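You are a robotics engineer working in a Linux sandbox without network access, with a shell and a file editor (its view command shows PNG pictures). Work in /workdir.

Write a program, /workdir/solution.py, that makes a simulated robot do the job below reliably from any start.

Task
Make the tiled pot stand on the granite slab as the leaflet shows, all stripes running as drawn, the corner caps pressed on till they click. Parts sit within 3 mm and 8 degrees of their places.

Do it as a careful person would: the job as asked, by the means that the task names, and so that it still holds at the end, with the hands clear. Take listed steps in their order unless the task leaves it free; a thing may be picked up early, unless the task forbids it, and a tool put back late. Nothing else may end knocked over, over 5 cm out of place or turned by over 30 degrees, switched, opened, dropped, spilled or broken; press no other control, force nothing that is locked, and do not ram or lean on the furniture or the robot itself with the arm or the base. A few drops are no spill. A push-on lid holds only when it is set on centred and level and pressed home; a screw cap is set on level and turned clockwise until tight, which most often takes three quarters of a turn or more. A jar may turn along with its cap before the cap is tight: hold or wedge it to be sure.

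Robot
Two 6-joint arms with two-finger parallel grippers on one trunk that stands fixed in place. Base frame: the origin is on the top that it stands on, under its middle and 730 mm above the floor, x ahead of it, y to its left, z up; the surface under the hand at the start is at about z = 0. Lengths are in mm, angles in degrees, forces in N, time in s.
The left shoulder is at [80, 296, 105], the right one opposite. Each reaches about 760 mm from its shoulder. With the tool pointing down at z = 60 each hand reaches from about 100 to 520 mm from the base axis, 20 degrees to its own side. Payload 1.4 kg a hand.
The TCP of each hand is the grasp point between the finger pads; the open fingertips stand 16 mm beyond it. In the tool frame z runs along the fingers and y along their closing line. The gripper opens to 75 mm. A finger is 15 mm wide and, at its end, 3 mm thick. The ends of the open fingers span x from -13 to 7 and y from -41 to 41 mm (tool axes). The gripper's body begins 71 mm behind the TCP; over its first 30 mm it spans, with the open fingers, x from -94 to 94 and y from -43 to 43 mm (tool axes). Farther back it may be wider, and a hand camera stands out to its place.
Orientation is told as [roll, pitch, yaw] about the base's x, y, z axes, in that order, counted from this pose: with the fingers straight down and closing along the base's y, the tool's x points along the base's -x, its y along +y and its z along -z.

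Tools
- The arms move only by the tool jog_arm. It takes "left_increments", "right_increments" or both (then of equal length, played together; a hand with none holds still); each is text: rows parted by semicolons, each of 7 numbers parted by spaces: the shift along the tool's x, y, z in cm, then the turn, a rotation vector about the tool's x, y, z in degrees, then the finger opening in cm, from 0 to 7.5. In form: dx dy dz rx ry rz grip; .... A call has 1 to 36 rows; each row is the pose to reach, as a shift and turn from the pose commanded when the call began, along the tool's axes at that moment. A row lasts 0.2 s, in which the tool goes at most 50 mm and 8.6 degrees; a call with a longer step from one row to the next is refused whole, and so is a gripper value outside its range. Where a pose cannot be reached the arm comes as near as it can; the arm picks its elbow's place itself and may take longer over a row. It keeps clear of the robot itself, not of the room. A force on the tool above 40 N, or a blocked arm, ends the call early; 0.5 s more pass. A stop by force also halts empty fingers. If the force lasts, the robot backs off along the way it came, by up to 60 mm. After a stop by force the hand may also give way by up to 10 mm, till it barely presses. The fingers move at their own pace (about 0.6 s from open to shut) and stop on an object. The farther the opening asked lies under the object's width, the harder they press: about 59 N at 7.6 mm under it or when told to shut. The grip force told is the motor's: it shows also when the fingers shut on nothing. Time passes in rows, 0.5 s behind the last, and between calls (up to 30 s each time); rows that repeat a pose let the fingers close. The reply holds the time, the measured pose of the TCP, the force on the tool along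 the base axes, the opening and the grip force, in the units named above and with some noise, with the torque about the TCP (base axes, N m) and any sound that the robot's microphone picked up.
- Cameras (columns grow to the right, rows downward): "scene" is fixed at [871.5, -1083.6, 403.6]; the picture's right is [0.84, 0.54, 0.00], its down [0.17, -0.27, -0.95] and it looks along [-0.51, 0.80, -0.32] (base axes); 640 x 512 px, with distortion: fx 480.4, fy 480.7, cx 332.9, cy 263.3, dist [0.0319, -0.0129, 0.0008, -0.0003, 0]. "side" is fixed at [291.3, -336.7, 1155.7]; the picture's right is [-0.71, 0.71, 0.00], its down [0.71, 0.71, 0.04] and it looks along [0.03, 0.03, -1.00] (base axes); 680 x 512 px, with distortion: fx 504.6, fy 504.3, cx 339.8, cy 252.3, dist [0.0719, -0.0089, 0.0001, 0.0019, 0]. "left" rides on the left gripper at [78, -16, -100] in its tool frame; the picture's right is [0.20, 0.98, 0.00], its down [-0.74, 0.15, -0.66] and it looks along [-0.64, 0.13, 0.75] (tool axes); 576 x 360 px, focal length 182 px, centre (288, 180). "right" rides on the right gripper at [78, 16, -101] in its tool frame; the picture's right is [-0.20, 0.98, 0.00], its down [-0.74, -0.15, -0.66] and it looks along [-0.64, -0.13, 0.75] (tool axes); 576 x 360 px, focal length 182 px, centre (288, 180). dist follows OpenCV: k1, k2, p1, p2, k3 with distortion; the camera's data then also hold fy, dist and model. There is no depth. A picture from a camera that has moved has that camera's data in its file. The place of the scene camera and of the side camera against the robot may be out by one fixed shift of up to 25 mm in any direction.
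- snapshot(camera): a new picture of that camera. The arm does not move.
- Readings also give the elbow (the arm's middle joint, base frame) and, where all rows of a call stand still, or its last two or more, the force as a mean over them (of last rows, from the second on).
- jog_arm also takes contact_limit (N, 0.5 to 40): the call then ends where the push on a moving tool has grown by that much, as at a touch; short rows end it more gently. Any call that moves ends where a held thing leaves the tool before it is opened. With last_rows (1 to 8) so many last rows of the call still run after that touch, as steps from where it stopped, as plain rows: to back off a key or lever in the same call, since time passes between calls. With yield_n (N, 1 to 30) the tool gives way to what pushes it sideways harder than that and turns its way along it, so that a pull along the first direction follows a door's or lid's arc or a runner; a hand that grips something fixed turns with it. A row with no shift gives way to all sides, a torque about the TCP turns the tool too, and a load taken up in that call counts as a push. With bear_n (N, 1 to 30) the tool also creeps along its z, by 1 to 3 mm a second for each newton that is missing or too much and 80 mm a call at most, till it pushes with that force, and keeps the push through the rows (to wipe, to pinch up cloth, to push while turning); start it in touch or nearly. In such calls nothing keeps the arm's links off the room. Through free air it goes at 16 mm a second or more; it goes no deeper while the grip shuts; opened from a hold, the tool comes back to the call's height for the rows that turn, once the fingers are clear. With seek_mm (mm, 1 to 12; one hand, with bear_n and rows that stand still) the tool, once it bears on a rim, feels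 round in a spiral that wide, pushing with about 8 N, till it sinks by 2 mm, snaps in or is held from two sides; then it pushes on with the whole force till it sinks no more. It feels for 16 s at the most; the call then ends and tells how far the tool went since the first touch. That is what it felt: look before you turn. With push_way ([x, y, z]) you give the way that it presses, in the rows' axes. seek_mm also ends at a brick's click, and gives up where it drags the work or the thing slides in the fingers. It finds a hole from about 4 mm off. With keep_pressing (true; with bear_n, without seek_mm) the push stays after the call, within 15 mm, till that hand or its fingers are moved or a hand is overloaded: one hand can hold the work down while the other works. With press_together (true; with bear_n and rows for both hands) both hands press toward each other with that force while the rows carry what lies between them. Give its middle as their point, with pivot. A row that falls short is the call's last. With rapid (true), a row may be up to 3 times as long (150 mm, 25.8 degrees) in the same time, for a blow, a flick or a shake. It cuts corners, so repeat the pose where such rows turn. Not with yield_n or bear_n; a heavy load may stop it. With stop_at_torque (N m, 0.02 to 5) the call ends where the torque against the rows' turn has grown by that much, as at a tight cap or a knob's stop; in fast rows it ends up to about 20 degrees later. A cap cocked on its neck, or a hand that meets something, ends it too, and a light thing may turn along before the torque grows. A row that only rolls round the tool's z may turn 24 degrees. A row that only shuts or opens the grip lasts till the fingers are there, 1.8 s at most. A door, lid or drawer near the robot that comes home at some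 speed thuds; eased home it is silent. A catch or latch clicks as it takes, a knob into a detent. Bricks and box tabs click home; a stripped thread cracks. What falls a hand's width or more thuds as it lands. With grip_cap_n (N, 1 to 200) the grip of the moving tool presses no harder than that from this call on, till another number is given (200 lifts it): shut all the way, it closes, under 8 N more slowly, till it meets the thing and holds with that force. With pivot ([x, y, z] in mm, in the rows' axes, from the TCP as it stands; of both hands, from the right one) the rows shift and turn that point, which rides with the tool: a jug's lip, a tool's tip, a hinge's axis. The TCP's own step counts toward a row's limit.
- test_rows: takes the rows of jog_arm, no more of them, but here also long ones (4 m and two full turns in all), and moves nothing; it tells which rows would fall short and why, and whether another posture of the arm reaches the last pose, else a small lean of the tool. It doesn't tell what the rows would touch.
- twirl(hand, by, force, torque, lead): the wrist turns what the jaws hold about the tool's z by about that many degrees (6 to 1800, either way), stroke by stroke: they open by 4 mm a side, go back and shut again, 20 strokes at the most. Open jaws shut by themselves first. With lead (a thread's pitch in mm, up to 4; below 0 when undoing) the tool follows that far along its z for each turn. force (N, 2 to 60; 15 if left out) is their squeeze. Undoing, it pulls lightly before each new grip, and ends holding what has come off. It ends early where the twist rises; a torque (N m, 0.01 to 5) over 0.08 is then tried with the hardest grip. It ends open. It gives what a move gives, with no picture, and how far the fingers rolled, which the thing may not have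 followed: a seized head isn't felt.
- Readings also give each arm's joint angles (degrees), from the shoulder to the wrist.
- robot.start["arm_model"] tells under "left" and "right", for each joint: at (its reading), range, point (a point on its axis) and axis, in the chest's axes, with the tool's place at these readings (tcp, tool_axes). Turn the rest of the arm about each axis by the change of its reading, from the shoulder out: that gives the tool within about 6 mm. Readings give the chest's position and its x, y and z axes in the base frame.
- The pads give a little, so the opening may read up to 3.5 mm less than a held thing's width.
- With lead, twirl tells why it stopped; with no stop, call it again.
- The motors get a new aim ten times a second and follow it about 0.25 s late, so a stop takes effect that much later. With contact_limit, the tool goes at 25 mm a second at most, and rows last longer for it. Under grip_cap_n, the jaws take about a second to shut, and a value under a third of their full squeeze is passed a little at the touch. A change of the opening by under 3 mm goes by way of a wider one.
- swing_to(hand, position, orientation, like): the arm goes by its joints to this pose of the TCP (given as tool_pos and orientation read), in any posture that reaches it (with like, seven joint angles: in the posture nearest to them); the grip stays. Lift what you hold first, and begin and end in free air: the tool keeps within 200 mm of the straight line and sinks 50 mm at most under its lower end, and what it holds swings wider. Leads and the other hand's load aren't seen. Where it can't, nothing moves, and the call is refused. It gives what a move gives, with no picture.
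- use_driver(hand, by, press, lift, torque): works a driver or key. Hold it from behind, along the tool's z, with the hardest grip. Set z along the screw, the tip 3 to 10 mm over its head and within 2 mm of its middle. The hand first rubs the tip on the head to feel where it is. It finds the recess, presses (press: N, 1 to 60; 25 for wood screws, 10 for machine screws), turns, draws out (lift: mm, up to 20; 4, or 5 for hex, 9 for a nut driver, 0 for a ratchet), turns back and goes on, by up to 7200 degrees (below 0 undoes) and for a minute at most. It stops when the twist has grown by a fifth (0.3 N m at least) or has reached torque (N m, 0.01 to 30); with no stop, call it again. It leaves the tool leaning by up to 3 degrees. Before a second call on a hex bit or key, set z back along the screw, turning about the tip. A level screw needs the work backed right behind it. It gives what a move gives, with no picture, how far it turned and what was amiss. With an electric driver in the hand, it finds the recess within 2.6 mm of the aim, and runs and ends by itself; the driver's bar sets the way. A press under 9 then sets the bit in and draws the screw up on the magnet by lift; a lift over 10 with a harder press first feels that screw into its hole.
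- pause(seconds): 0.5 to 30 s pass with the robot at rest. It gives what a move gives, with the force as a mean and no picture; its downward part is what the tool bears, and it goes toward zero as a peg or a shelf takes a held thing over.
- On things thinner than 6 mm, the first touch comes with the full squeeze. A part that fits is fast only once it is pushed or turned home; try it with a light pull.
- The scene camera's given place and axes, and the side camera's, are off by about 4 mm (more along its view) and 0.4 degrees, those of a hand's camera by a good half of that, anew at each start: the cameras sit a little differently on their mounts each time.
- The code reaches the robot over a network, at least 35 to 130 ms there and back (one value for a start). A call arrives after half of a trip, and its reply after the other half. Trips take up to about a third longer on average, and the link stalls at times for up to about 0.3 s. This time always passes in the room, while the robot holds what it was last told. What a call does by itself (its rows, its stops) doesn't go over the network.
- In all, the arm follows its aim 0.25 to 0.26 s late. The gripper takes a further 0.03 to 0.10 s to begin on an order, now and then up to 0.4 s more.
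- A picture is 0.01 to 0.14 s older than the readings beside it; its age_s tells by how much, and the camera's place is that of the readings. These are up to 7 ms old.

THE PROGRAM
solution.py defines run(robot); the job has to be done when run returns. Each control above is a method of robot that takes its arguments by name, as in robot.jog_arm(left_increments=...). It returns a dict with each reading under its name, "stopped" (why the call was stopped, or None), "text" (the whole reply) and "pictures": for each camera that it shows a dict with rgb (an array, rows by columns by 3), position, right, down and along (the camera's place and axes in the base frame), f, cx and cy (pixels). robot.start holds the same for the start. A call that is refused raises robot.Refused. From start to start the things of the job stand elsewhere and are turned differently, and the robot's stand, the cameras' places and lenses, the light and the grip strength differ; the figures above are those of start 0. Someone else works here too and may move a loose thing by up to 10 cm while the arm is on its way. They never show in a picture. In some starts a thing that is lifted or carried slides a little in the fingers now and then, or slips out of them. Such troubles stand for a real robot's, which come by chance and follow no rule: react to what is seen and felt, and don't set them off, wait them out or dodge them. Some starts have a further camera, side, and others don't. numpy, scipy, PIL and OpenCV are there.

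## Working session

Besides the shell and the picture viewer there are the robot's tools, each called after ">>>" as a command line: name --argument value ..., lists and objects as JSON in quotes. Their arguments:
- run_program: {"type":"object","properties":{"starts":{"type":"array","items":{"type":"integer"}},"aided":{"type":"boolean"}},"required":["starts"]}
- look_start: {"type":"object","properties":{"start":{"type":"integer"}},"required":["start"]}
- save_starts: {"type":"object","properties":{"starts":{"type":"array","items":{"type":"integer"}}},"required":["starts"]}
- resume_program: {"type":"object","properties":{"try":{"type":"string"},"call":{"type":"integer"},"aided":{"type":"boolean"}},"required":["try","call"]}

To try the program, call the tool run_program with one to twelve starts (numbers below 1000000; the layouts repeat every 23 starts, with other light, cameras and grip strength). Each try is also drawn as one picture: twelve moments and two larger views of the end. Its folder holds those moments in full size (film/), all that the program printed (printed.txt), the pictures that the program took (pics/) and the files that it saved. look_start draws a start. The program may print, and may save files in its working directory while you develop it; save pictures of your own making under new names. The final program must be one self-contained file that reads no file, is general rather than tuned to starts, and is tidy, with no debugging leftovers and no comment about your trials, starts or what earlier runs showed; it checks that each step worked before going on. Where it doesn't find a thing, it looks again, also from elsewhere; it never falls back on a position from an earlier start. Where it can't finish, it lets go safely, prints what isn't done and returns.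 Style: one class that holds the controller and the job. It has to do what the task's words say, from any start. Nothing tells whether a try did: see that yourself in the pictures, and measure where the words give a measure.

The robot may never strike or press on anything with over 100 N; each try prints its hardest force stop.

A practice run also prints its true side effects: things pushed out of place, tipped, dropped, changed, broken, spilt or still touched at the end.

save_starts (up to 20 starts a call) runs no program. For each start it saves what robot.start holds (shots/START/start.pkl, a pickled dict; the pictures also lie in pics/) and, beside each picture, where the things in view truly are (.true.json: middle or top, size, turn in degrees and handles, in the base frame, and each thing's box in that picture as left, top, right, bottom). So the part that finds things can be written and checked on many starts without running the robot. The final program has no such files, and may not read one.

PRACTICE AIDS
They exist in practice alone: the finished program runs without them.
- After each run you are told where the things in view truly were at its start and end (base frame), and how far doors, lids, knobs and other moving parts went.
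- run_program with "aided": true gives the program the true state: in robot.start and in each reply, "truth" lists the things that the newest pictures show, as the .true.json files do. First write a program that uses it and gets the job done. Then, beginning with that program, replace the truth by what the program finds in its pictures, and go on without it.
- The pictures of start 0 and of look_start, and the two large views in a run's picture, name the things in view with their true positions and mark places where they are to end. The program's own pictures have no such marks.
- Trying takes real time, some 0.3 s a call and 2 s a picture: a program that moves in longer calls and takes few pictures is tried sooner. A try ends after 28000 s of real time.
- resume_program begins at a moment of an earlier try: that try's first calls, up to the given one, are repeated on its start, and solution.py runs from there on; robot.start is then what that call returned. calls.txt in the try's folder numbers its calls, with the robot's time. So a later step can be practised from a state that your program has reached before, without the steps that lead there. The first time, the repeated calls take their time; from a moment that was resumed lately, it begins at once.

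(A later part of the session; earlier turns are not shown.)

>>> run_program --starts '[69,70,71,72,73,74,76,77,78,80,81,85]'

```text
start 69: the program ran to its end; ended at 706 s after 312 calls; force stops 0; side effects: none; picture: runs/015_start69/film.png
truly, at the start (base frame, mm): granite slab middle [354.0, -350.0, 12.0], turned -101.0 degrees; brown centre tile middle [222.0, -155.0, 6.0], turned 66.0 degrees; grey striped tile middle [328.0, 144.0, 6.0], turned -51.0 degrees; grey striped tile middle [168.0, -54.0, 6.0], turned 28.0 degrees; grey striped tile middle [53.0, -115.0, 6.0], turned -52.0 degrees; grey striped tile middle [128.0, -209.0, 6.0], turned -47.0 degrees; cream striped tile middle [410.0, -74.0, 6.0], turned -94.0 degrees; cream striped tile middle [225.0, 132.0, 6.0], turned 179.0 degrees; cream striped tile middle [349.0, 23.0, 6.0], turned 69.0 degrees; cream striped tile middle [247.0, -13.0, 6.0], turned -60.0 degrees; walnut edge strip middle [583.0, -421.0, 6.0], turned 21.0 degrees; walnut edge strip middle [588.0, -256.0, 6.0], turned -107.0 degrees; walnut edge strip middle [464.0, -598.0, 6.0], turned 145.0 degrees; walnut edge strip middle [781.0, -356.0, 6.0], turned -84.0 degrees; brass corner cap middle [573.0, -140.0, 6.0], turned -124.0 degrees; brass corner cap middle [473.0, -176.0, 6.0], turned -168.0 degrees
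truly, at the end (base frame, mm): granite slab middle [354.0, -350.0, 12.0], turned -101.0 degrees; brown centre tile middle [222.0, -155.0, 6.0], turned 66.0 degrees; grey striped tile middle [328.0, 144.0, 6.0], turned -51.0 degrees; grey striped tile middle [168.0, -54.0, 6.0], turned 28.0 degrees; grey striped tile middle [53.0, -115.0, 6.0], turned -52.0 degrees; grey striped tile middle [128.0, -209.0, 6.0], turned -47.0 degrees; cream striped tile middle [410.0, -74.0, 6.0], turned -94.0 degrees; cream striped tile middle [225.0, 132.0, 6.0], turned 179.0 degrees; cream striped tile middle [349.0, 23.0, 6.0], turned 69.0 degrees; cream striped tile middle [247.0, -13.0, 6.0], turned -60.0 degrees; walnut edge strip middle [336.0, -438.0, 22.0], turned -11.0 degrees; walnut edge strip middle [443.0, -367.0, 22.0], turned -102.0 degrees; walnut edge strip middle [266.0, -331.0, 22.0], turned -101.0 degrees; walnut edge strip middle [569.0, -412.0, 6.0], turned -55.0 degrees; brass corner cap middle [424.0, -455.0, 22.0], turned 174.0 degrees; brass corner cap middle [284.0, -244.0, 22.0], turned 69.0 degrees
Stopped: one edge strip could not be found or put in its place
Not done: 1 x edge strip not in place
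Not done: 1 x centre tile not in place
Not done: 4 x grey tile not in place
Not done: 4 x cream tile not in place

start 70: the program ran to its end; ended at 1034 s after 527 calls; force stops 0; side effects: none; picture: runs/015_start70/film.png
truly, at the start (base frame, mm): granite slab middle [418.0, 169.0, 12.0], turned -136.0 degrees; brown centre tile middle [378.0, 534.0, 6.0], turned -33.0 degrees; grey striped tile middle [273.0, 285.0, 6.0], turned 146.0 degrees; grey striped tile middle [629.0, 156.0, 6.0], turned -107.0 degrees; grey striped tile middle [419.0, 441.0, 6.0], turned -151.0 degrees; grey striped tile middle [577.0, 220.0, 6.0], turned -50.0 degrees; cream striped tile middle [616.0, 400.0, 6.0], turned 22.0 degrees; cream striped tile middle [517.0, 299.0, 6.0], turned -124.0 degrees; cream striped tile middle [714.0, 190.0, 6.0], turned -140.0 degrees; cream striped tile middle [682.0, 465.0, 6.0], turned -150.0 degrees; walnut edge strip middle [263.0, 29.0, 6.0], turned -40.0 degrees; walnut edge strip middle [344.0, -99.0, 6.0], turned -158.0 degrees; walnut edge strip middle [206.0, -37.0, 6.0], turned 172.0 degrees; walnut edge strip middle [124.0, -151.0, 6.0], turned -39.0 degrees; brass corner cap middle [325.0, 350.0, 6.0], turned 171.0 degrees; brass corner cap middle [252.0, 117.0, 6.0], turned 73.0 degrees
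truly, at the end (base frame, mm): granite slab middle [418.0, 169.0, 12.0], turned -136.0 degrees; brown centre tile middle [418.0, 168.0, 22.0], turned 44.0 degrees; grey striped tile middle [382.0, 206.0, 22.0], turned 44.0 degrees; grey striped tile middle [454.0, 131.0, 22.0], turned -136.0 degrees; grey striped tile middle [381.0, 132.0, 22.0], turned 134.0 degrees; grey striped tile middle [455.0, 204.0, 22.0], turned -46.0 degrees; cream striped tile middle [419.0, 242.0, 22.0], turned 43.0 degrees; cream striped tile middle [344.0, 169.0, 22.0], turned 134.0 degrees; cream striped tile middle [417.0, 95.0, 22.0], turned -136.0 degrees; cream striped tile middle [491.0, 167.0, 22.0], turned 134.0 degrees; walnut edge strip middle [355.0, 233.0, 22.0], turned 44.0 degrees; walnut edge strip middle [482.0, 231.0, 22.0], turned 134.0 degrees; walnut edge strip middle [354.0, 106.0, 22.0], turned 133.0 degrees; walnut edge strip middle [480.0, 104.0, 22.0], turned 44.0 degrees; brass corner cap middle [420.0, 295.0, 23.0], turned 135.0 degrees; brass corner cap middle [544.0, 166.0, 22.0], turned 84.0 degrees

start 71: the program ran to its end; ended at 756 s after 395 calls; force stops 0; side effects: none; picture: runs/015_start71/film.png
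truly, at the start (base frame, mm): granite slab middle [330.0, -50.0, 12.0], turned -90.0 degrees; brown centre tile middle [481.0, -42.0, 6.0], turned -148.0 degrees; grey striped tile middle [288.0, 199.0, 6.0], turned 100.0 degrees; grey striped tile middle [349.0, 121.0, 6.0], turned -79.0 degrees; grey striped tile middle [264.0, 394.0, 6.0], turned -91.0 degrees; grey striped tile middle [89.0, 80.0, 6.0], turned 72.0 degrees; cream striped tile middle [498.0, 237.0, 6.0], turned 23.0 degrees; cream striped tile middle [118.0, -23.0, 6.0], turned 122.0 degrees; cream striped tile middle [200.0, 137.0, 6.0], turned 163.0 degrees; cream striped tile middle [433.0, 141.0, 6.0], turned -109.0 degrees; walnut edge strip middle [170.0, -147.0, 6.0], turned -69.0 degrees; walnut edge strip middle [368.0, -253.0, 6.0], turned -21.0 degrees; walnut edge strip middle [140.0, -422.0, 6.0], turned -40.0 degrees; walnut edge strip middle [470.0, -392.0, 6.0], turned 60.0 degrees; brass corner cap middle [499.0, -220.0, 6.0], turned 114.0 degrees; brass corner cap middle [475.0, -158.0, 6.0], turned -88.0 degrees
truly, at the end (base frame, mm): granite slab middle [330.0, -50.0, 12.0], turned -90.0 degrees; brown centre tile middle [330.0, -49.0, 22.0], turned 180.0 degrees; grey striped tile middle [278.0, -50.0, 22.0], turned 90.0 degrees; grey striped tile middle [382.0, -50.0, 22.0], turned -90.0 degrees; grey striped tile middle [330.0, 2.0, 22.0], turned -180.0 degrees; grey striped tile middle [330.0, -102.0, 22.0], turned -180.0 degrees; cream striped tile middle [382.0, 2.0, 22.0], turned 0.0 degrees; cream striped tile middle [383.0, -102.0, 22.0], turned -90.0 degrees; cream striped tile middle [278.0, -101.0, 22.0], turned -180.0 degrees; cream striped tile middle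 [278.0, 2.0, 22.0], turned 90.0 degrees; walnut edge strip middle [241.0, -50.0, 22.0], turned -90.0 degrees; walnut edge strip middle [330.0, -139.0, 22.0], turned -1.0 degrees; walnut edge strip middle [419.0, -49.0, 22.0], turned -90.0 degrees; walnut edge strip middle [330.0, 40.0, 22.0], turned 0.0 degrees; brass corner cap middle [420.0, 40.0, 23.0], turned 154.0 degrees; brass corner cap middle [420.0, -139.0, 22.0], turned -80.0 degrees

start 72: the program ran to its end; ended at 1486 s after 722 calls; force stops 0; side effects: none; picture: runs/015_start72/film.png
truly, at the start (base frame, mm): granite slab middle [465.0, -181.0, 12.0], turned -132.0 degrees; brown centre tile middle [379.0, 165.0, 6.0], turned 15.0 degrees; grey striped tile middle [274.0, 58.0, 6.0], turned 35.0 degrees; grey striped tile middle [269.0, -72.0, 6.0], turned 37.0 degrees; grey striped tile middle [157.0, -12.0, 6.0], turned 25.0 degrees; grey striped tile middle [298.0, 268.0, 6.0], turned -23.0 degrees; cream striped tile middle [355.0, -46.0, 6.0], turned -87.0 degrees; cream striped tile middle [185.0, 249.0, 6.0], turned 39.0 degrees; cream striped tile middle [119.0, -194.0, 6.0], turned 68.0 degrees; cream striped tile middle [300.0, -249.0, 6.0], turned -118.0 degrees; walnut edge strip middle [408.0, -394.0, 6.0], turned -73.0 degrees; walnut edge strip middle [542.0, -327.0, 6.0], turned 33.0 degrees; walnut edge strip middle [640.0, -324.0, 6.0], turned 41.0 degrees; walnut edge strip middle [700.0, -357.0, 6.0], turned -153.0 degrees; brass corner cap middle [551.0, -409.0, 6.0], turned 22.0 degrees; brass corner cap middle [741.0, -416.0, 6.0], turned -165.0 degrees
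truly, at the end (base frame, mm): granite slab middle [464.0, -181.0, 12.0], turned -131.0 degrees; brown centre tile middle [465.0, -181.0, 22.0], turned 48.0 degrees; grey striped tile middle [499.0, -142.0, 22.0], turned -41.0 degrees; grey striped tile middle [425.0, -146.0, 22.0], turned -132.0 degrees; grey striped tile middle [503.0, -215.0, 22.0], turned -132.0 degrees; grey striped tile middle [430.0, -219.0, 22.0], turned -42.0 degrees; cream striped tile middle [469.0, -254.0, 22.0], turned -132.0 degrees; cream striped tile middle [460.0, -107.0, 22.0], turned -131.0 degrees; cream striped tile middle [538.0, -176.0, 22.0], turned 138.0 degrees; cream striped tile middle [391.0, -185.0, 22.0], turned 138.0 degrees; walnut edge strip middle [405.0, -247.0, 22.0], turned -42.0 degrees; walnut edge strip middle [531.0, -240.0, 22.0], turned 48.0 degrees; walnut edge strip middle [398.0, -121.0, 22.0], turned 48.0 degrees; walnut edge strip middle [535.0, -99.0, 9.0], turned -41.0 degrees; brass corner cap middle [472.0, -307.0, 22.0], turned -43.0 degrees; brass corner cap middle [338.0, -188.0, 22.0], turned -152.0 degrees

start 73: the program ran to its end; ended at 766 s after 389 calls; force stops 0; side effects: none; picture: runs/015_start73/film.png
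truly, at the start (base frame, mm): granite slab middle [295.0, -52.0, 12.0], turned -1.0 degrees; brown centre tile middle [317.0, 137.0, 6.0], turned -49.0 degrees; grey striped tile middle [229.0, 205.0, 6.0], turned -29.0 degrees; grey striped tile middle [345.0, 359.0, 6.0], turned 161.0 degrees; grey striped tile middle [437.0, 270.0, 6.0], turned -11.0 degrees; grey striped tile middle [346.0, 274.0, 6.0], turned 138.0 degrees; cream striped tile middle [95.0, 80.0, 6.0], turned 48.0 degrees; cream striped tile middle [169.0, 320.0, 6.0], turned 138.0 degrees; cream striped tile middle [466.0, -50.0, 6.0], turned 4.0 degrees; cream striped tile middle [423.0, 152.0, 6.0], turned 134.0 degrees; walnut edge strip middle [323.0, -230.0, 6.0], turned 11.0 degrees; walnut edge strip middle [305.0, -330.0, 6.0], turned -180.0 degrees; walnut edge strip middle [306.0, -499.0, 6.0], turned -68.0 degrees; walnut edge strip middle [495.0, -367.0, 6.0], turned -37.0 degrees; brass corner cap middle [480.0, -158.0, 6.0], turned -139.0 degrees; brass corner cap middle [487.0, -207.0, 6.0], turned -36.0 degrees
truly, at the end (base frame, mm): granite slab middle [295.0, -52.0, 12.0], turned -1.0 degrees; brown centre tile middle [296.0, -52.0, 22.0], turned -1.0 degrees; grey striped tile middle [296.0, 0.0, 22.0], turned -1.0 degrees; grey striped tile middle [347.0, -53.0, 22.0], turned 89.0 degrees; grey striped tile middle [294.0, -104.0, 22.0], turned 179.0 degrees; grey striped tile middle [244.0, -51.0, 22.0], turned 89.0 degrees; cream striped tile middle [242.0, -103.0, 22.0], turned -1.0 degrees; cream striped tile middle [244.0, 1.0, 22.0], turned 89.0 degrees; cream striped tile middle [347.0, -105.0, 22.0], turned 89.0 degrees; cream striped tile middle [348.0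, -1.0, 22.0], turned 179.0 degrees; walnut edge strip middle [293.0, -142.0, 22.0], turned -1.0 degrees; walnut edge strip middle [206.0, -51.0, 22.0], turned -91.0 degrees; walnut edge strip middle [385.0, -53.0, 22.0], turned 90.0 degrees; walnut edge strip middle [297.0, 37.0, 22.0], turned -1.0 degrees; brass corner cap middle [208.0, 39.0, 23.0], turned 110.0 degrees; brass corner cap middle [386.0, 36.0, 22.0], turned 3.0 degrees

start 74: the program ran to its end; ended at 833 s after 351 calls; force stops 0; side effects: none; picture: runs/015_start74/film.png
truly, at the start (base frame, mm): granite slab middle [400.0, -145.0, 12.0], turned -45.0 degrees; brown centre tile middle [-4.0, -127.0, 6.0], turned -20.0 degrees; grey striped tile middle [223.0, 225.0, 6.0], turned -157.0 degrees; grey striped tile middle [84.0, -95.0, 6.0], turned -143.0 degrees; grey striped tile middle [155.0, -17.0, 6.0], turned 138.0 degrees; grey striped tile middle [174.0, -117.0, 6.0], turned -89.0 degrees; cream striped tile middle [324.0, 150.0, 6.0], turned -88.0 degrees; cream striped tile middle [231.0, -287.0, 6.0], turned 48.0 degrees; cream striped tile middle [576.0, -108.0, 6.0], turned -58.0 degrees; cream striped tile middle [285.0, 34.0, 6.0], turned -30.0 degrees; walnut edge strip middle [487.0, -427.0, 6.0], turned -146.0 degrees; walnut edge strip middle [580.0, -253.0, 6.0], turned 70.0 degrees; walnut edge strip middle [599.0, -580.0, 6.0], turned -88.0 degrees; walnut edge strip middle [798.0, -321.0, 6.0], turned 178.0 degrees; brass corner cap middle [493.0, -322.0, 6.0], turned 97.0 degrees; brass corner cap middle [268.0, -233.0, 6.0], turned 116.0 degrees
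truly, at the end (base frame, mm): granite slab middle [400.0, -145.0, 12.0], turned -45.0 degrees; brown centre tile middle [-4.0, -127.0, 6.0], turned -20.0 degrees; grey striped tile middle [223.0, 225.0, 6.0], turned -157.0 degrees; grey striped tile middle [84.0, -95.0, 6.0], turned -143.0 degrees; grey striped tile middle [155.0, -17.0, 6.0], turned 138.0 degrees; grey striped tile middle [174.0, -117.0, 6.0], turned -89.0 degrees; cream striped tile middle [324.0, 150.0, 6.0], turned -88.0 degrees; cream striped tile middle [231.0, -287.0, 6.0], turned 48.0 degrees; cream striped tile middle [576.0, -108.0, 6.0], turned -58.0 degrees; cream striped tile middle [285.0, 34.0, 6.0], turned -30.0 degrees; walnut edge strip middle [337.0, -82.0, 22.0], turned -135.0 degrees; walnut edge strip middle [337.0, -209.0, 22.0], turned 135.0 degrees; walnut edge strip middle [599.0, -580.0, 6.0], turned -88.0 degrees; walnut edge strip middle [183.0, -446.0, 6.0], turned 60.0 degrees; brass corner cap middle [399.0, -18.0, 22.0], turned 142.0 degrees; brass corner cap middle [401.0, -272.0, 23.0], turned 51.0 degrees
Stopped: one edge strip could not be found or put in its place
Not done: 2 x edge strip not in place
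Not done: 1 x centre tile not in place
Not done: 4 x grey tile not in place
Not done: 4 x cream tile not in place

start 76: the program ran to its end; ended at 920 s after 331 calls; force stops 0; side effects: none; picture: runs/015_start76/film.png
truly, at the start (base frame, mm): granite slab middle [310.0, -39.0, 12.0], turned -95.0 degrees; brown centre tile middle [209.0, 347.0, 6.0], turned -43.0 degrees; grey striped tile middle [366.0, 242.0, 6.0], turned -39.0 degrees; grey striped tile middle [410.0, 121.0, 6.0], turned 66.0 degrees; grey striped tile middle [516.0, 239.0, 6.0], turned 123.0 degrees; grey striped tile middle [257.0, 176.0, 6.0], turned -28.0 degrees; cream striped tile middle [137.0, 89.0, 6.0], turned -9.0 degrees; cream striped tile middle [535.0, 373.0, 6.0], turned 142.0 degrees; cream striped tile middle [236.0, 262.0, 6.0], turned 142.0 degrees; cream striped tile middle [474.0, 18.0, 6.0], turned -22.0 degrees; walnut edge strip middle [41.0, -149.0, 6.0], turned 55.0 degrees; walnut edge strip middle [253.0, -265.0, 6.0], turned 178.0 degrees; walnut edge strip middle [417.0, -415.0, 6.0], turned -100.0 degrees; walnut edge strip middle [148.0, -352.0, 6.0], turned -89.0 degrees; brass corner cap middle [209.0, -211.0, 6.0], turned 178.0 degrees; brass corner cap middle [437.0, -179.0, 6.0], turned -18.0 degrees
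truly, at the end (base frame, mm): granite slab middle [310.0, -39.0, 12.0], turned -95.0 degrees; brown centre tile middle [209.0, 347.0, 6.0], turned -43.0 degrees; grey striped tile middle [366.0, 242.0, 6.0], turned -39.0 degrees; grey striped tile middle [410.0, 121.0, 6.0], turned 66.0 degrees; grey striped tile middle [516.0, 239.0, 6.0], turned 123.0 degrees; grey striped tile middle [257.0, 176.0, 6.0], turned -28.0 degrees; cream striped tile middle [137.0, 89.0, 6.0], turned -9.0 degrees; cream striped tile middle [535.0, 373.0, 6.0], turned 142.0 degrees; cream striped tile middle [236.0, 262.0, 6.0], turned 142.0 degrees; cream striped tile middle [474.0, 18.0, 6.0], turned -22.0 degrees; walnut edge strip middle [400.0, -47.0, 22.0], turned 84.0 degrees; walnut edge strip middle [303.0, -128.0, 22.0], turned 175.0 degrees; walnut edge strip middle [221.0, -31.0, 22.0], turned -95.0 degrees; walnut edge strip middle [195.0, -343.0, 9.0], turned -103.0 degrees; brass corner cap middle [213.0, -120.0, 23.0], turned 136.0 degrees; brass corner cap middle [408.0, 43.0, 23.0], turned -22.0 degrees
Stopped: one edge strip could not be found or put in its place
Not done: 1 x edge strip not in place
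Not done: 1 x centre tile not in place
Not done: 4 x grey tile not in place
Not done: 4 x cream tile not in place

start 77: the program ran to its end; ended at 856 s after 444 calls; force stops 0; side effects: none; picture: runs/015_start77/film.png
truly, at the start (base frame, mm): granite slab middle [403.0, 154.0, 12.0], turned -133.0 degrees; brown centre tile middle [553.0, 86.0, 6.0], turned 6.0 degrees; grey striped tile middle [340.0, 392.0, 6.0], turned -48.0 degrees; grey striped tile middle [419.0, 511.0, 6.0], turned -16.0 degrees; grey striped tile middle [511.0, 450.0, 6.0], turned 62.0 degrees; grey striped tile middle [522.0, 335.0, 6.0], turned 12.0 degrees; cream striped tile middle [663.0, 401.0, 6.0], turned 121.0 degrees; cream striped tile middle [223.0, 255.0, 6.0], turned 72.0 degrees; cream striped tile middle [326.0, 22.0, 6.0], turned 144.0 degrees; cream striped tile middle [556.0, 253.0, 6.0], turned -23.0 degrees; walnut edge strip middle [182.0, 145.0, 6.0], turned -47.0 degrees; walnut edge strip middle [261.0, -15.0, 6.0], turned 137.0 degrees; walnut edge strip middle [310.0, -171.0, 6.0], turned -33.0 degrees; walnut edge strip middle [174.0, -158.0, 6.0], turned -63.0 degrees; brass corner cap middle [119.0, -3.0, 6.0], turned -54.0 degrees; brass corner cap middle [107.0, 73.0, 6.0], turned -98.0 degrees
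truly, at the end (base frame, mm): granite slab middle [403.0, 154.0, 12.0], turned -133.0 degrees; brown centre tile middle [403.0, 153.0, 22.0], turned -43.0 degrees; grey striped tile middle [365.0, 189.0, 22.0], turned -133.0 degrees; grey striped tile middle [367.0, 116.0, 22.0], turned -43.0 degrees; grey striped tile middle [439.0, 191.0, 22.0], turned 137.0 degrees; grey striped tile middle [441.0, 118.0, 22.0], turned 47.0 degrees; cream striped tile middle [477.0, 156.0, 22.0], turned 137.0 degrees; cream striped tile middle [330.0, 151.0, 22.0], turned -43.0 degrees; cream striped tile middle [401.0, 227.0, 22.0], turned -133.0 degrees; cream striped tile middle [406.0, 80.0, 22.0], turned 47.0 degrees; walnut edge strip middle [337.0, 215.0, 22.0], turned 47.0 degrees; walnut edge strip middle [342.0, 89.0, 22.0], turned 137.0 degrees; walnut edge strip middle [469.0, 93.0, 22.0], turned 47.0 degrees; walnut edge strip middle [464.0, 219.0, 22.0], turned -43.0 degrees; brass corner cap middle [407.0, 27.0, 22.0], turned 11.0 degrees; brass corner cap middle [277.0, 150.0, 22.0], turned 0.0 degrees

start 78: the program ran to its end; ended at 727 s after 294 calls; force stops 0; side effects: none; picture: runs/015_start78/film.png
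truly, at the start (base frame, mm): granite slab middle [325.0, -41.0, 12.0], turned -91.0 degrees; brown centre tile middle [105.0, 20.0, 6.0], turned -61.0 degrees; grey striped tile middle [328.0, -216.0, 6.0], turned -159.0 degrees; grey striped tile middle [280.0, 282.0, 6.0], turned 14.0 degrees; grey striped tile middle [325.0, 394.0, 6.0], turned -49.0 degrees; grey striped tile middle [246.0, 128.0, 6.0], turned 67.0 degrees; cream striped tile middle [140.0, 192.0, 6.0], turned -160.0 degrees; cream striped tile middle [430.0, 239.0, 6.0], turned -122.0 degrees; cream striped tile middle [489.0, -20.0, 6.0], turned -170.0 degrees; cream striped tile middle [392.0, 139.0, 6.0], turned 24.0 degrees; walnut edge strip middle [119.0, -141.0, 6.0], turned 130.0 degrees; walnut edge strip middle [223.0, -367.0, 6.0], turned 49.0 degrees; walnut edge strip middle [459.0, -283.0, 6.0], turned -112.0 degrees; walnut edge strip middle [444.0, -453.0, 6.0], turned -15.0 degrees; brass corner cap middle [244.0, -263.0, 6.0], turned -132.0 degrees; brass corner cap middle [131.0, -295.0, 6.0], turned 98.0 degrees
truly, at the end (base frame, mm): granite slab middle [325.0, -41.0, 12.0], turned -91.0 degrees; brown centre tile middle [105.0, 20.0, 6.0], turned -61.0 degrees; grey striped tile middle [328.0, -216.0, 6.0], turned -159.0 degrees; grey striped tile middle [280.0, 282.0, 6.0], turned 14.0 degrees; grey striped tile middle [325.0, 394.0, 6.0], turned -49.0 degrees; grey striped tile middle [246.0, 128.0, 6.0], turned 67.0 degrees; cream striped tile middle [140.0, 192.0, 6.0], turned -160.0 degrees; cream striped tile middle [430.0, 239.0, 6.0], turned -122.0 degrees; cream striped tile middle [489.0, -20.0, 6.0], turned -170.0 degrees; cream striped tile middle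 [392.0, 139.0, 6.0], turned 24.0 degrees; walnut edge strip middle [119.0, -141.0, 6.0], turned 130.0 degrees; walnut edge strip middle [223.0, -367.0, 6.0], turned 49.0 degrees; walnut edge strip middle [459.0, -283.0, 6.0], turned -112.0 degrees; walnut edge strip middle [444.0, -453.0, 6.0], turned -15.0 degrees; brass corner cap middle [234.0, -129.0, 23.0], turned -170.0 degrees; brass corner cap middle [149.0, 440.0, 6.0], turned 24.0 degrees
Stopped: one corner cap could not be found or put in its place
Not done: 1 x corner cap not in place
Not done: 4 x edge strip not in place
Not done: 1 x centre tile not in place
Not done: 4 x grey tile not in place
Not done: 4 x cream tile not in place

start 80: the program ran to its end; ended at 1207 s after 494 calls; force stops 0; side effects: stand tile broken; picture: runs/015_start80/film.png
truly, at the start (base frame, mm): granite slab middle [410.0, 156.0, 12.0], turned -135.0 degrees; brown centre tile middle [484.0, 611.0, 6.0], turned -26.0 degrees; grey striped tile middle [337.0, 356.0, 6.0], turned -142.0 degrees; grey striped tile middle [794.0, 231.0, 6.0], turned 101.0 degrees; grey striped tile middle [611.0, 211.0, 6.0], turned 66.0 degrees; grey striped tile middle [500.0, 424.0, 6.0], turned -81.0 degrees; cream striped tile middle [757.0, 418.0, 6.0], turned 47.0 degrees; cream striped tile middle [598.0, 390.0, 6.0], turned -147.0 degrees; cream striped tile middle [553.0, 275.0, 6.0], turned -45.0 degrees; cream striped tile middle [625.0, 312.0, 6.0], turned 37.0 degrees; walnut edge strip middle [355.0, -22.0, 6.0], turned -41.0 degrees; walnut edge strip middle [206.0, 255.0, 6.0], turned 139.0 degrees; walnut edge strip middle [263.0, -71.0, 6.0], turned -46.0 degrees; walnut edge strip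 middle [82.0, -85.0, 6.0], turned -162.0 degrees; brass corner cap middle [187.0, -124.0, 6.0], turned 149.0 degrees; brass corner cap middle [338.0, -69.0, 6.0], turned -31.0 degrees
truly, at the end (base frame, mm): granite slab middle [410.0, 156.0, 12.0], turned -135.0 degrees; brown centre tile middle [410.0, 156.0, 22.0], turned 45.0 degrees; grey striped tile middle [373.0, 192.0, 22.0], turned -135.0 degrees; grey striped tile middle [-2404.0, 11243.0, -60724.0], turned 91.0 degrees; grey striped tile middle [447.0, 192.0, 22.0], turned 135.0 degrees; grey striped tile middle [373.0, 119.0, 22.0], turned -45.0 degrees; cream striped tile middle [757.0, 418.0, 6.0], turned 47.0 degrees; cream striped tile middle [598.0, 390.0, 6.0], turned -147.0 degrees; cream striped tile middle [553.0, 275.0, 6.0], turned -45.0 degrees; cream striped tile middle [625.0, 312.0, 6.0], turned 37.0 degrees; walnut edge strip middle [473.0, 219.0, 22.0], turned -45.0 degrees; walnut edge strip middle [348.0, 219.0, 22.0], turned -135.0 degrees; walnut edge strip middle [346.0, 92.0, 22.0], turned -45.0 degrees; walnut edge strip middle [474.0, 92.0, 22.0], turned 45.0 degrees; brass corner cap middle [410.0, 29.0, 23.0], turned 171.0 degrees; brass corner cap middle [410.0, 282.0, 23.0], turned 17.0 degrees
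Stopped: one grey tile could not be found or put in its place
Not done: 1 x grey tile not in place
Not done: 4 x cream tile not in place

start 81: the program ran to its end; ended at 810 s after 405 calls; force stops 0; side effects: none; picture: runs/015_start81/film.png
truly, at the start (base frame, mm): granite slab middle [333.0, 122.0, 12.0], turned -88.0 degrees; brown centre tile middle [475.0, 317.0, 6.0], turned -31.0 degrees; grey striped tile middle [235.0, 360.0, 6.0], turned -80.0 degrees; grey striped tile middle [440.0, 407.0, 6.0], turned 175.0 degrees; grey striped tile middle [404.0, 509.0, 6.0], turned -142.0 degrees; grey striped tile middle [325.0, 590.0, 6.0], turned -22.0 degrees; cream striped tile middle [145.0, 389.0, 6.0], turned 52.0 degrees; cream striped tile middle [118.0, 165.0, 6.0], turned -119.0 degrees; cream striped tile middle [234.0, 471.0, 6.0], turned 177.0 degrees; cream striped tile middle [500.0, 579.0, 6.0], turned 112.0 degrees; walnut edge strip middle [298.0, -58.0, 6.0], turned -16.0 degrees; walnut edge strip middle [491.0, -6.0, 6.0], turned -85.0 degrees; walnut edge strip middle [365.0, -117.0, 6.0], turned 1.0 degrees; walnut edge strip middle [427.0, -254.0, 6.0], turned 135.0 degrees; brass corner cap middle [243.0, -179.0, 6.0], turned -109.0 degrees; brass corner cap middle [473.0, 118.0, 6.0], turned 124.0 degrees
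truly, at the end (base frame, mm): granite slab middle [307.0, 179.0, 12.0], turned -86.0 degrees; brown centre tile middle [307.0, 179.0, 22.0], turned 4.0 degrees; grey striped tile middle [255.0, 176.0, 22.0], turned -86.0 degrees; grey striped tile middle [310.0, 128.0, 22.0], turned 3.0 degrees; grey striped tile middle [303.0, 231.0, 22.0], turned 4.0 degrees; grey striped tile middle [359.0, 183.0, 22.0], turned -86.0 degrees; cream striped tile middle [356.0, 234.0, 22.0], turned -176.0 degrees; cream striped tile middle [252.0, 228.0, 22.0], turned -86.0 degrees; cream striped tile middle [259.0, 124.0, 22.0], turned -176.0 degrees; cream striped tile middle [362.0, 131.0, 22.0], turned 93.0 degrees; walnut edge strip middle [218.0, 174.0, 22.0], turned -86.0 degrees; walnut edge strip middle [396.0, 185.0, 22.0], turned -87.0 degrees; walnut edge strip middle [300.0, 269.0, 22.0], turned 3.0 degrees; walnut edge strip middle [313.0, 90.0, 22.0], turned -177.0 degrees; brass corner cap middle [402.0, 96.0, 23.0], turned -62.0 degrees; brass corner cap middle [390.0, 274.0, 22.0], turned 127.0 degrees

start 85: the program ran to its end; ended at 801 s after 418 calls; force stops 0; side effects: none; picture: runs/015_start85/film.png
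truly, at the start (base frame, mm): granite slab middle [410.0, -226.0, 12.0], turned -45.0 degrees; brown centre tile middle [172.0, -227.0, 6.0], turned 151.0 degrees; grey striped tile middle [171.0, 42.0, 6.0], turned -42.0 degrees; grey striped tile middle [135.0, -115.0, 6.0], turned 70.0 degrees; grey striped tile middle [34.0, -167.0, 6.0], turned -61.0 degrees; grey striped tile middle [249.0, -26.0, 6.0], turned 59.0 degrees; cream striped tile middle [339.0, 96.0, 6.0], turned -34.0 degrees; cream striped tile middle [258.0, 148.0, 6.0], turned -17.0 degrees; cream striped tile middle [247.0, -139.0, 6.0], turned 60.0 degrees; cream striped tile middle [200.0, -341.0, 6.0], turned -46.0 degrees; walnut edge strip middle [514.0, -397.0, 6.0], turned 60.0 degrees; walnut edge strip middle [746.0, -386.0, 6.0], turned -144.0 degrees; walnut edge strip middle [594.0, -532.0, 6.0], turned -31.0 degrees; walnut edge strip middle [512.0, -305.0, 6.0], turned -137.0 degrees; brass corner cap middle [487.0, -585.0, 6.0], turned 36.0 degrees; brass corner cap middle [334.0, -355.0, 6.0], turned -160.0 degrees
truly, at the end (base frame, mm): granite slab middle [410.0, -226.0, 12.0], turned -45.0 degrees; brown centre tile middle [410.0, -227.0, 22.0], turned 135.0 degrees; grey striped tile middle [447.0, -263.0, 22.0], turned -135.0 degrees; grey striped tile middle [374.0, -263.0, 22.0], turned -45.0 degrees; grey striped tile middle [447.0, -189.0, 22.0], turned -45.0 degrees; grey striped tile middle [373.0, -190.0, 22.0], turned -135.0 degrees; cream striped tile middle [484.0, -226.0, 22.0], turned -45.0 degrees; cream striped tile middle [411.0, -153.0, 22.0], turned -135.0 degrees; cream striped tile middle [411.0, -300.0, 22.0], turned 45.0 degrees; cream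 striped tile middle [337.0, -226.0, 22.0], turned -45.0 degrees; walnut edge strip middle [347.0, -289.0, 22.0], turned 135.0 degrees; walnut edge strip middle [473.0, -163.0, 22.0], turned 134.0 degrees; walnut edge strip middle [474.0, -289.0, 22.0], turned 44.0 degrees; walnut edge strip middle [347.0, -163.0, 22.0], turned -135.0 degrees; brass corner cap middle [537.0, -226.0, 23.0], turned 95.0 degrees; brass corner cap middle [284.0, -227.0, 23.0], turned -104.0 degrees
```

```bash
cd /workdir/dev; cat v.sh; ./v.sh 015_start69 150 400 'descend|slab \[|held|opened|closed|JUDGE|MISS|models'
```

```text
#!/bin/bash
# v.sh dir from to [pattern to drop]
awk -F'[][]' -v a=$2 -v b=$3 '$2>=a && $2<=b' /workdir/runs/$1/debug.txt | grep -Ev "^\[[0-9]+\] (models|${4:-zzz})" | sed -E 's/\[\([0-9]+, .*//; s/ +/ /g; s/\[ /[/g; s/ \]/]/g' | awk '{k=$1 $2 $3; if(k!=p || $2!="no")print; p=k}' | cut -c1-170
[152] slab sought None
[154] slab sought None
[170] part cap [3.59 -0.31 -3.03 5.15 0.03 0.01] z 12.97 0.86 1.00
[171] heard snap 4
[171] pressed [0.2 -2.7 13.] [-0.64 1.48 0.35] [0.92 -1.32 -0.35] (0, 0, 0)
[172] choose strip right [460.11 -598.29] tilt 12.00 3.76
[175] part strip [-1.27 0.24 -0.94 -0.04 -0.14 -0.12] z -1.70 0.99 0.99
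[178] part strip [1.09 -3.24 1.1 -0.07 0.03 0.32] z -0.61 0.97 0.98
[178] pick miss [-1.24 -2.3 -3.2] [2.3 -1.9 -0.1]
[181] part strip [-0.33 0.15 -0.01 -0.1 0.04 -0.01] z -0.62 0.95 0.98
[181] pick miss [-0.02 2.55 0.41] [1.9 -1.3 0.3]
[193] choose strip right [588.68 -407.21] tilt 22.00 4.65
[196] part strip [-12.17 -3.16 -12.49 0.03 0.27 -2.33] z -10.66 0.17 0.44
[196] choose strip right [589.85 -257.52] tilt 12.00 5.03
[198] part strip [3.32 -0.59 1.93 0.05 0.16 0.19] z 1.11 0.99 0.94
[201] part strip [-0.77 1.67 0.37 -0.14 -0.17 0.03] z 1.48 0.95 0.75
[201] pick miss [0.96 1.7 -1.29] [2.3 0.4 -0.6]
[214] choose strip right [583.15 -423.29] tilt 22.00 5.23
[217] part strip [0.35 4.81 -1. 0.19 -0.12 0.75] z -1.92 1.00 1.00
[220] part strip [-0.6 -0.14 -0.12 0.07 0.05 -0.04] z -2.05 0.97 1.00
[220] pick miss [1.05 1.34 0.86] [-0.4 -0.7 0.3]
[223] part strip [0.15 -0.3 -0.07 -0.11 -0.12 0.02] z -2.12 0.95 1.00
[223] pick miss [-0.64 0.47 -0.61] [-0.8 -0.7 0.4]
[236] shove strip right [406.67 -257.1] [-36.12 69.14 0.] 0.00 [-72.36 20.68 2.5]
[239] part strip [30.86 -7.91 4.1 0.06 0.49 -8.18] z 2.25 0.50 0.00
[242] search strip right 55.59 11
[242] shove strip right [782.08 -355.22] [-147.15 -15.83 0.] 53.00 [-0. -20. 4.74]
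[246] part strip [-0. -0. 0.54 0.08 -0.04 -0.] z 0.00 0.00 0.00
[249] search strip right 12.20 10
[251] search strip right 11.77 10
[254] search strip right 3.81 10
[257] search strip right 3.14 10
[259] search strip right 2.50 11
[259] shove strip right [745.05 -440.53] [-145.1 29.14 0.] 46.00 [-7.52 -20.67 4.51]
[263] part strip [-3.27 -4.34 0.69 0.18 0.05 -3.21] z -1.94 0.44 1.00
[266] search strip right 13.31 11
[266] shove strip right [741.97 -429.19] [-145.11 29.11 0.] 46.00 [-7.52 -20.67 4.51]
[269] part strip [4.52 0.41 0.23 0.03 0.01 0.24] z -0.50 0.22 0.44
[269] shove strip right [757.36 -442.96] [-145.26 28.36 0.] 53.00 [-7.52 -20.67 4.74]
[271] follow short [0.2 1.86 -0.8 1.44 0.24 0.28]
[271] shove strip right [757.36 -442.96] [-138.13 53.15 0.] 53.00 [-12. -20.78 4.74]
[277] part strip [-1.23 3.24 -5.74 0.29 -0.15 -0.32] z -0.83 0.38 0.59
[280] search strip right 16.97 11
[280] shove strip right [744.39 -442.2] [-145.12 29.06 0.] 46.00 [-7.52 -20.67 4.51]
[283] part strip [-6.17 -6.64 -0.3 -0.04 0.09 5.53] z -1.92 0.28 0.89
[286] search strip right 13.26 11
[286] shove strip right [744.37 -440.75] [-144.97 29.77 0.] 53.00 [-7.52 -20.67 4.74]
[289] part strip [-4.53 -1.83 2.93 -0.15 0.02 -0.28] z -0.52 0.98 1.00
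[292] pressed [2.2 -0.3 0.1] [11.5 -83.39 -116.75] [-141.01 28.61 3.66] [-144.97 29.77 0.]
[295] part strip [6.76 6.7 0.21 0.04 -0.37 -0.46] z -0.34 0.91 1.00
[295] choose strip right [605.06 -411.66] tilt 33.00 55.70
[299] part strip [9.92 1.92 -0.13 0.08 0.28 0.27] z -0.43 0.20 0.27
[299] shove strip right [614.97 -410.08] [-77.95 2.85 0.] 20.00 [51.35 -20.68 3.46]
[303] part strip [-3. 5.42 -1.07 0.3 0.12 -0.27] z -0.71 1.00 1.00
[307] pressed [1.5 -0.4 0.7] [10.66 -67.17 -27.45] [-73.28 0.93 2.82] [-77.95 2.85 0.]
[310] part strip [-7.69 -7.38 0.97 0.04 -0.03 6.52] z 0.26 0.44 0.66
[310] Traceback (most recent call last):
[312] cpu 133.50 rss 568
```

```bash
cd /workdir/dev; ./v.sh 015_start74 150 400 'descend|slab \[|held|opened|closed|JUDGE|MISS|models'
```

```text
[162] part cap [-0.01 -1.95 2.65 -0.55 6.53 -0.05] z 18.65 0.76 1.00
[163] heard snap 4
[164] pressed [3.2 -0.3 6.7] [0.3 0.86 3.08] [0.88 0.21 -3.08] (0, 0, 0)
[166] choose strip right [578.31 -260.71] tilt 12.00 4.49
[169] part strip [-0.39 -1.34 0.25 0.31 0.07 -0.16] z -0.58 1.00 1.00
[172] part strip [2.46 1.01 0.11 -0.11 0.3 0.43] z -0.47 0.93 0.83
[172] pick miss [1.95 -1.72 1.46] [0.7 -0.7 0.3]
[175] part strip [0.16 0.06 0.26 -0.17 -0.24 -0.11] z -0.21 0.93 0.75
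[175] pick miss [-0.2 1.3 -1.17] [0.6 0.3 -0.5]
[191] search strip right 10.58 11
[191] choose strip right [484.3 -432.9] tilt 12.00 3.69
[194] part strip [1.5 1.04 0.01 -0.26 -0.15 0.34] z -0.99 0.99 1.00
[196] part strip [-0.09 0.21 0.31 0. -0.03 0.11] z -0.68 0.92 1.00
[196] pick miss [1.48 0.56 2.51] [-0.2 0.5 0.4]
[198] part strip [-0.06 -0.12 -0.25 -0.05 0.02 -0.05] z -0.93 0.87 1.00
[198] pick miss [0.26 0.62 -0.29] [-0.4 0. 1.5]
[213] search strip right 5.49 11
[213] shove strip right [796.26 -332.99] [-99.76 -109.32 0.] 58.00 [-17.36 -20.68 4.87]
[216] part strip [-11.56 -5.71 0.8 -0.24 -0.1 0.07] z -0.90 1.00 1.00
[216] pressed [-13.4 -0.5 -1.8] [7.28 -3.86 -22.11] [-16.98 -6.6 14.99] [-99.76 -109.32 0.]
[221] part strip [0. -0. 0.9 0.12 0.09 0.] z 0.00 0.00 0.00
[221] shove strip right [810.67 -329.09] [-99.76 -109.32 0.] 62.00 [17.36 20.68 4.97]
[227] part strip [-7.57 -0.9 -1.06 -0.28 -0.04 -3.31] z -1.80 0.37 0.87
[230] search strip right 25.84 11
[230] shove strip right [799.47 -329.55] [-99.6 -109.47 0.] 58.00 [-17.36 -20.68 4.87]
[233] part strip [-3.32 0.08 0.62 0.44 0.07 0.45] z -1.70 1.00 1.00
[237] pressed [2.2 -0.8 0.] [-128.02 -33.22 -50.03] [-94.56 -105.13 -1.66] [-99.6 -109.47 0.]
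[240] part strip [-0. 0.01 1.7 -0.27 -0.09 0.] z -0.00 0.00 0.00
[240] shove strip right [780.3 -356.75] [-103.85 -105.45 0.] 58.00 [-17.36 -20.68 4.87]
[243] part strip [-2.65 -2.97 -1.73 -0.26 -0.05 0.1] z -1.33 1.00 1.00
[247] pressed [1.8 0.7 -0.2] [106.7 49.4 -74.87] [-97.7 -99.4 -2.21] [-103.85 -105.45 0.]
[250] part strip [17.1 3.19 0.27 0.22 -0.01 9.63] z -1.06 0.09 0.32
[250] shove strip right [764.94 -422.89] [-132.35 66.23 0.] 53.00 [17.36 -20.68 4.74]
[254] part strip [4.13 -4.67 0.23 -0.22 0.13 -0.18] z -0.04 1.00 1.00
[258] pressed [2.3 -0.4 0.5] [12.12 -88.01 -112.05] [-127.8 64.08 -2.85] [-132.35 66.23 0.]
[261] part strip [1.49 -3.3 0.24 0.27 -0.21 -8.1] z 0.21 0.05 0.00
[261] shove strip right [765.62 -417.83] [-132.8 65.32 0.] 53.00 [17.36 -20.68 4.74]
[264] part strip [-0. 0. -0.17 0.01 0.18 0.] z 0.00 0.00 0.00
[267] search strip right 27.66 11
[267] shove strip right [766.75 -419.08] [-132.44 66.07 0.] 53.00 [17.36 -20.68 4.74]
[270] part strip [5.47 0.19 0.28 0.28 0.12 0.1] z -1.15 1.00 1.00
[274] pressed [2.6 -0.7 -0.4] [-82.54 71.7 -92.11] [-127.74 64.18 -1.83] [-132.44 66.07 0.]
[277] part strip [-0. 0. 1.15 -0.15 -0.1 0.] z 0.00 0.00 0.00
[277] shove strip right [762.47 -411.12] [-134.28 62.24 0.] 58.00 [17.36 -20.68 4.87]
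[280] part strip [-1.15 -3.5 -0.23 0.03 0.25 0.07] z -0.74 1.00 1.00
[283] pressed [1.9 -1.2 1.1] [49.6 -69.74 -113.43] [-128.53 60.57 0.96] [-134.28 62.24 0.]
[286] part strip [-3.15 1.42 1.31 0.16 0.03 0.11] z 0.56 0.44 0.68
[289] search strip right 21.49 11
[289] choose strip right [632.37 -350.19] tilt 31.00 6.24
[292] part strip [2.71 -2.73 -1.43 -0.47 -0.83 0.06] z -2.81 0.97 1.00
[295] part strip [-0.45 1.28 0.9 0.3 0.28 0.14] z -1.93 0.74 0.99
[295] pick miss [1.38 0.29 -0.75] [1.8 -1.1 4.2]
[310] stopped right None []
[316] stopped right None []
[317] slab sought None
[326] slab sought None
[328] slab sought None
[330] slab sought None
[332] slab sought None
[333] stopped right None []
[334] slab sought None
[338] slab sought None
[339] stopped right None []
[340] slab sought None
[343] Traceback (most recent call last):
[343] spot [180. -450.]
[351] cpu 115.67 rss 515
```

```bash
cd /workdir/dev; ./v.sh 015_start76 150 400 'descend|slab \[|held|opened|closed|JUDGE|MISS|models'; echo; ./v.sh 015_start78 100 400 'descend|slab \[|held|opened|closed|JUDGE|MISS|models'
```

```text
[150] choose strip right [423.31 -409.02] tilt 0.00 3.38
[152] part strip [0.77 0.93 0.84 -0.44 -0.14 -0.12] z -0.69 1.00 1.00
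[154] part strip [1.69 -0.64 -0.48 0.02 -0.17 0.39] z -1.16 0.90 1.00
[154] pick miss [-1.18 -1.99 1.46] [0.1 -0.5 0.8]
[156] part strip [-0.22 0.11 -0.11 -0.01 0.04 -0.04] z -1.26 0.99 1.00
[156] pick miss [1.47 -0.67 -0.73] [0.7 -0.8 0.2]
[167] choose strip right [36.26 -150.87] tilt 12.00 5.12
[169] part strip [6.19 -4.58 2.99 -0.74 -0.41 0.3] z -1.56 0.90 1.00
[171] part strip [-0.16 0.6 -0.65 -0.03 -0.43 0.18] z -2.22 0.82 0.99
[171] pick miss [0.59 -1.08 -0.13] [-0.2 0. 1.2]
[186] choose strip right [152.42 -350.48] tilt 0.00 7.93
[188] part strip [4.17 0.77 0.26 0.47 0.3 0.05] z -1.35 1.00 0.99
[190] part strip [-1.48 -0.7 -0.37 0.13 0.24 0.31] z -1.72 0.97 0.99
[190] pick miss [-0.71 -0.11 -0.68] [-0.4 -0.3 0.2]
[192] LOST strip 10.10 [147.4 -371.4 70.7]
[193] stopped right stopped in row 3 (right hand): the held thing left the tool; the commanded pose is now the measured one []
[195] choose strip right [157.22 -351.94] tilt 24.00 57.28
[198] part strip [0. -0. 3.33 0. 0.07 0.] z 0.00 0.00 0.00
[200] search strip right 18.32 9
[202] search strip right 6.47 10
[202] choose strip right [190.1 -360.66] tilt 12.00 4.00
[204] part strip [-0.05 1.98 1.57 0.03 -0.02 0.] z -0.89 0.33 0.00
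[206] search strip right 16.13 9
[208] search strip right 5.32 9
[210] search strip right 4.56 9
[215] search strip left 3.55 10
[217] search strip left 2.85 10
[219] search strip left 2.20 10
[221] search strip left 0.96 10
[225] search strip right 0.85 10
[228] search strip right 0.70 10
[232] search strip left 0.61 10
[235] search strip left 0.52 10
[237] search strip left 0.42 10
[240] search strip left 0.34 11
[240] choose strip right [210.72 -318.87] tilt 12.00 4.66
[244] part strip [5.54 3.72 -4.6 -0.42 -0.1 0.17] z -6.39 0.44 0.00
[246] search strip right 15.79 10
[248] search strip right 2.25 10
[248] no route right [79.84 -9.81 109.84 78.11 90.77 -103.83] [82.92 26.62 62.38 79.78 78.69 96.06]
[250] search strip right 1.43 11
[252] search strip right 0.88 12
[252] choose strip right [193.42 -364.77] tilt 12.00 3.94
[254] part strip [23.94 0.3 -0.33 -0.16 -0.29 3.39] z -1.23 0.28 0.70
[256] search strip right 15.38 11
[258] search strip right 3.20 11
[260] search strip right 1.54 11
[260] no route right [79.84 -9.81 109.84 78.11 90.77 -103.83] [82.92 26.62 62.38 79.78 78.69 96.06]
[262] search strip right 0.88 11
[265] search strip right 0.44 11
[268] search strip right 0.43 11
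[273] search strip left 0.25 11
[277] search strip left 0.25 11
[277] choose strip right [196.16 -376.89] tilt 22.00 5.10
[281] part strip [-1.95 5.08 -5.23 0.01 0.1 -0.29] z -5.46 0.52 0.00
[283] search strip right 17.09 10
[285] search strip right 2.89 10
[287] search strip right 1.42 11
[290] search strip right 0.61 11
[292] search strip right 0.41 11
[295] search strip right 0.25 11
[297] search strip right 0.16 11
[300] search strip right 0.13 11
[303] search strip right 0.12 11
[308] search strip left 0.10 11
[310] search strip left 0.10 11
[315] search strip right 0.06 11
[317] search strip right 0.05 11
[320] search strip right 0.04 11
[323] search slab strip 14
[323] choose strip right [260.36 -109.19] tilt 12.00 -95.99
[325] part strip [-3.47 -1.6 -10.53 -1.02 -15.96 -2.52] z 55.69 0.43 0.54
[325] choose strip right [359.76 -79.36] tilt 12.00 -95.46
[327] part strip [-3.36 -0.82 1.37 0.24 1.88 0.27] z 46.06 0.53 0.41
[327] choose strip right [231.96 -63.58] tilt 12.00 -96.26
[329] part strip [1.89 0.81 -7.88 -0.97 27.04 -6.49] z 38.54 0.46 0.22
[329] Traceback (most recent call last):
[331] cpu 265.30 rss 472

[106] heard snap 3
[108] shove cap right [128.11 -293.75] [94.95 113.53 0.] 46.00 [-15.43 -18.39 4.51]
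[110] part cap [-0.01 2.83 -0.9 0.17 -0.02 0.] z -0.91 0.97 0.00
[112] search cap right 33.42 15
[112] shove cap right [127.2 -293.54] [72.46 129.05 0.] 46.00 [-11.5 -19.92 4.51]
[114] part cap [1.6 2.82 -1.11 0.12 -0.06 0.] z -1.22 0.86 0.00
[114] shove cap right [228.76 -108.65] [16.89 -96.53 0.] 20.00 [-3.65 20.68 3.46]
[116] part cap [1.5 0.04 0.19 -0.02 0.02 -0.] z -0.06 0.16 0.00
[116] choose cap right [437.88 -128.04] tilt 12.00 7.30
[118] part cap [2.48 -0.7 -1.3 0. 0.14 -0.] z 0.35 0.12 0.00
[120] search cap right 70.62 13
[122] search cap right 10.41 13
[124] search cap right 7.29 13
[126] search cap right 5.33 13
[131] search cap left 4.15 13
[133] search cap left 3.42 13
[135] search cap left 1.99 13
[139] search cap right 1.44 13
[141] search cap right 1.12 14
[141] shove cap right [129.28 -292.97] [74.13 128.1 0.] 46.00 [-11.5 -19.92 4.51]
[142] stopped right None ["right hand out of reach, approached as far as the arm can:row 12 (row 12: the arm would meet the robot's body; short by 5.0 mm and 1.0 degrees)
[143] follow short [-41.98 0.21 -20.08 -3.22 19.11 -20.15]
[143] shove cap right [129.28 -292.97] [75.01 -63.07 0.] 46.00 [-18.39 15.43 4.51]
[146] part cap [1.66 -6.14 -1.94 -0.12 0. 0.] z -1.83 0.88 1.00
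[148] pressed [-2.2 0.8 1.2] [-84.54 -28.5 29.95] [70.9 -61.89 -0.3] [75.01 -63.07 0.]
[151] part cap [0. -0. 1.83 0.13 0.04 0.] z -0.00 0.00 0.00
[151] choose cap right [160.94 -344.73] tilt 12.00 4.33
[153] part cap [0.35 3. 0.26 -0.05 0.03 0.] z -0.50 1.00 1.00
[155] part cap [0.41 -0.26 -0.58 0.08 -0.09 -0.] z -1.08 0.74 1.00
[155] pick miss [-0.34 0.24 0.51] [0.3 -0.9 0.4]
[169] slab sought (array([1.02, -4.9 , -0.08, 0.24, -0.24, -0.24]), np.int64(222), np.float64(0.6809815950920245), 
[172] slab sought None
[176] judge free cap [-5.64 4.78 -1.42 -2.75 0.28 0.01] 0.76 1.00
[178] judge free cap [-5.25 3.47 1.88 -4.46 8.42 0.05] 0.68 1.00
[180] judge free cap [-0.91 3.39 2.7 -0.92 1.97 0.01] 0.40 1.00
[182] judge free cap [-3.22 3.96 0.57 -2.93 -0.76 0.01] 0.58 1.00
[182] choose cap left [419.61 46.38] tilt 12.00 -92.82
[187] part cap [1.23 0.34 -0.1 8.62 0.83 -0.01] z 17.48 0.72 1.00
[189] part cap [0.37 0.5 -2.09 1.16 -3.21 -0.01] z 15.45 0.46 1.00
[189] pick miss [-2.94 1.13 3.34] [-0.2 0.6 3.]
[191] part cap [0.14 0.16 0.41 2.36 -1.62 -0.] z 15.88 0.48 1.00
[191] pick miss [3.14 -1.22 -1.57] [0.9 1.1 0.9]
[209] stopped left stopped in row 3 (left hand): it sank and bears again, or is held from two sides; the commanded pose is now the measured one []
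[217] stopped left None []
[240] stopped left stopped in row 3 (left hand): it sank and bears again, or is held from two sides; the commanded pose is now the measured one []
[248] stopped left None []
[271] stopped left None []
[279] stopped left None []
[285] Traceback (most recent call last):
[285] spot [150. 450.]
[294] cpu 150.59 rss 481
```

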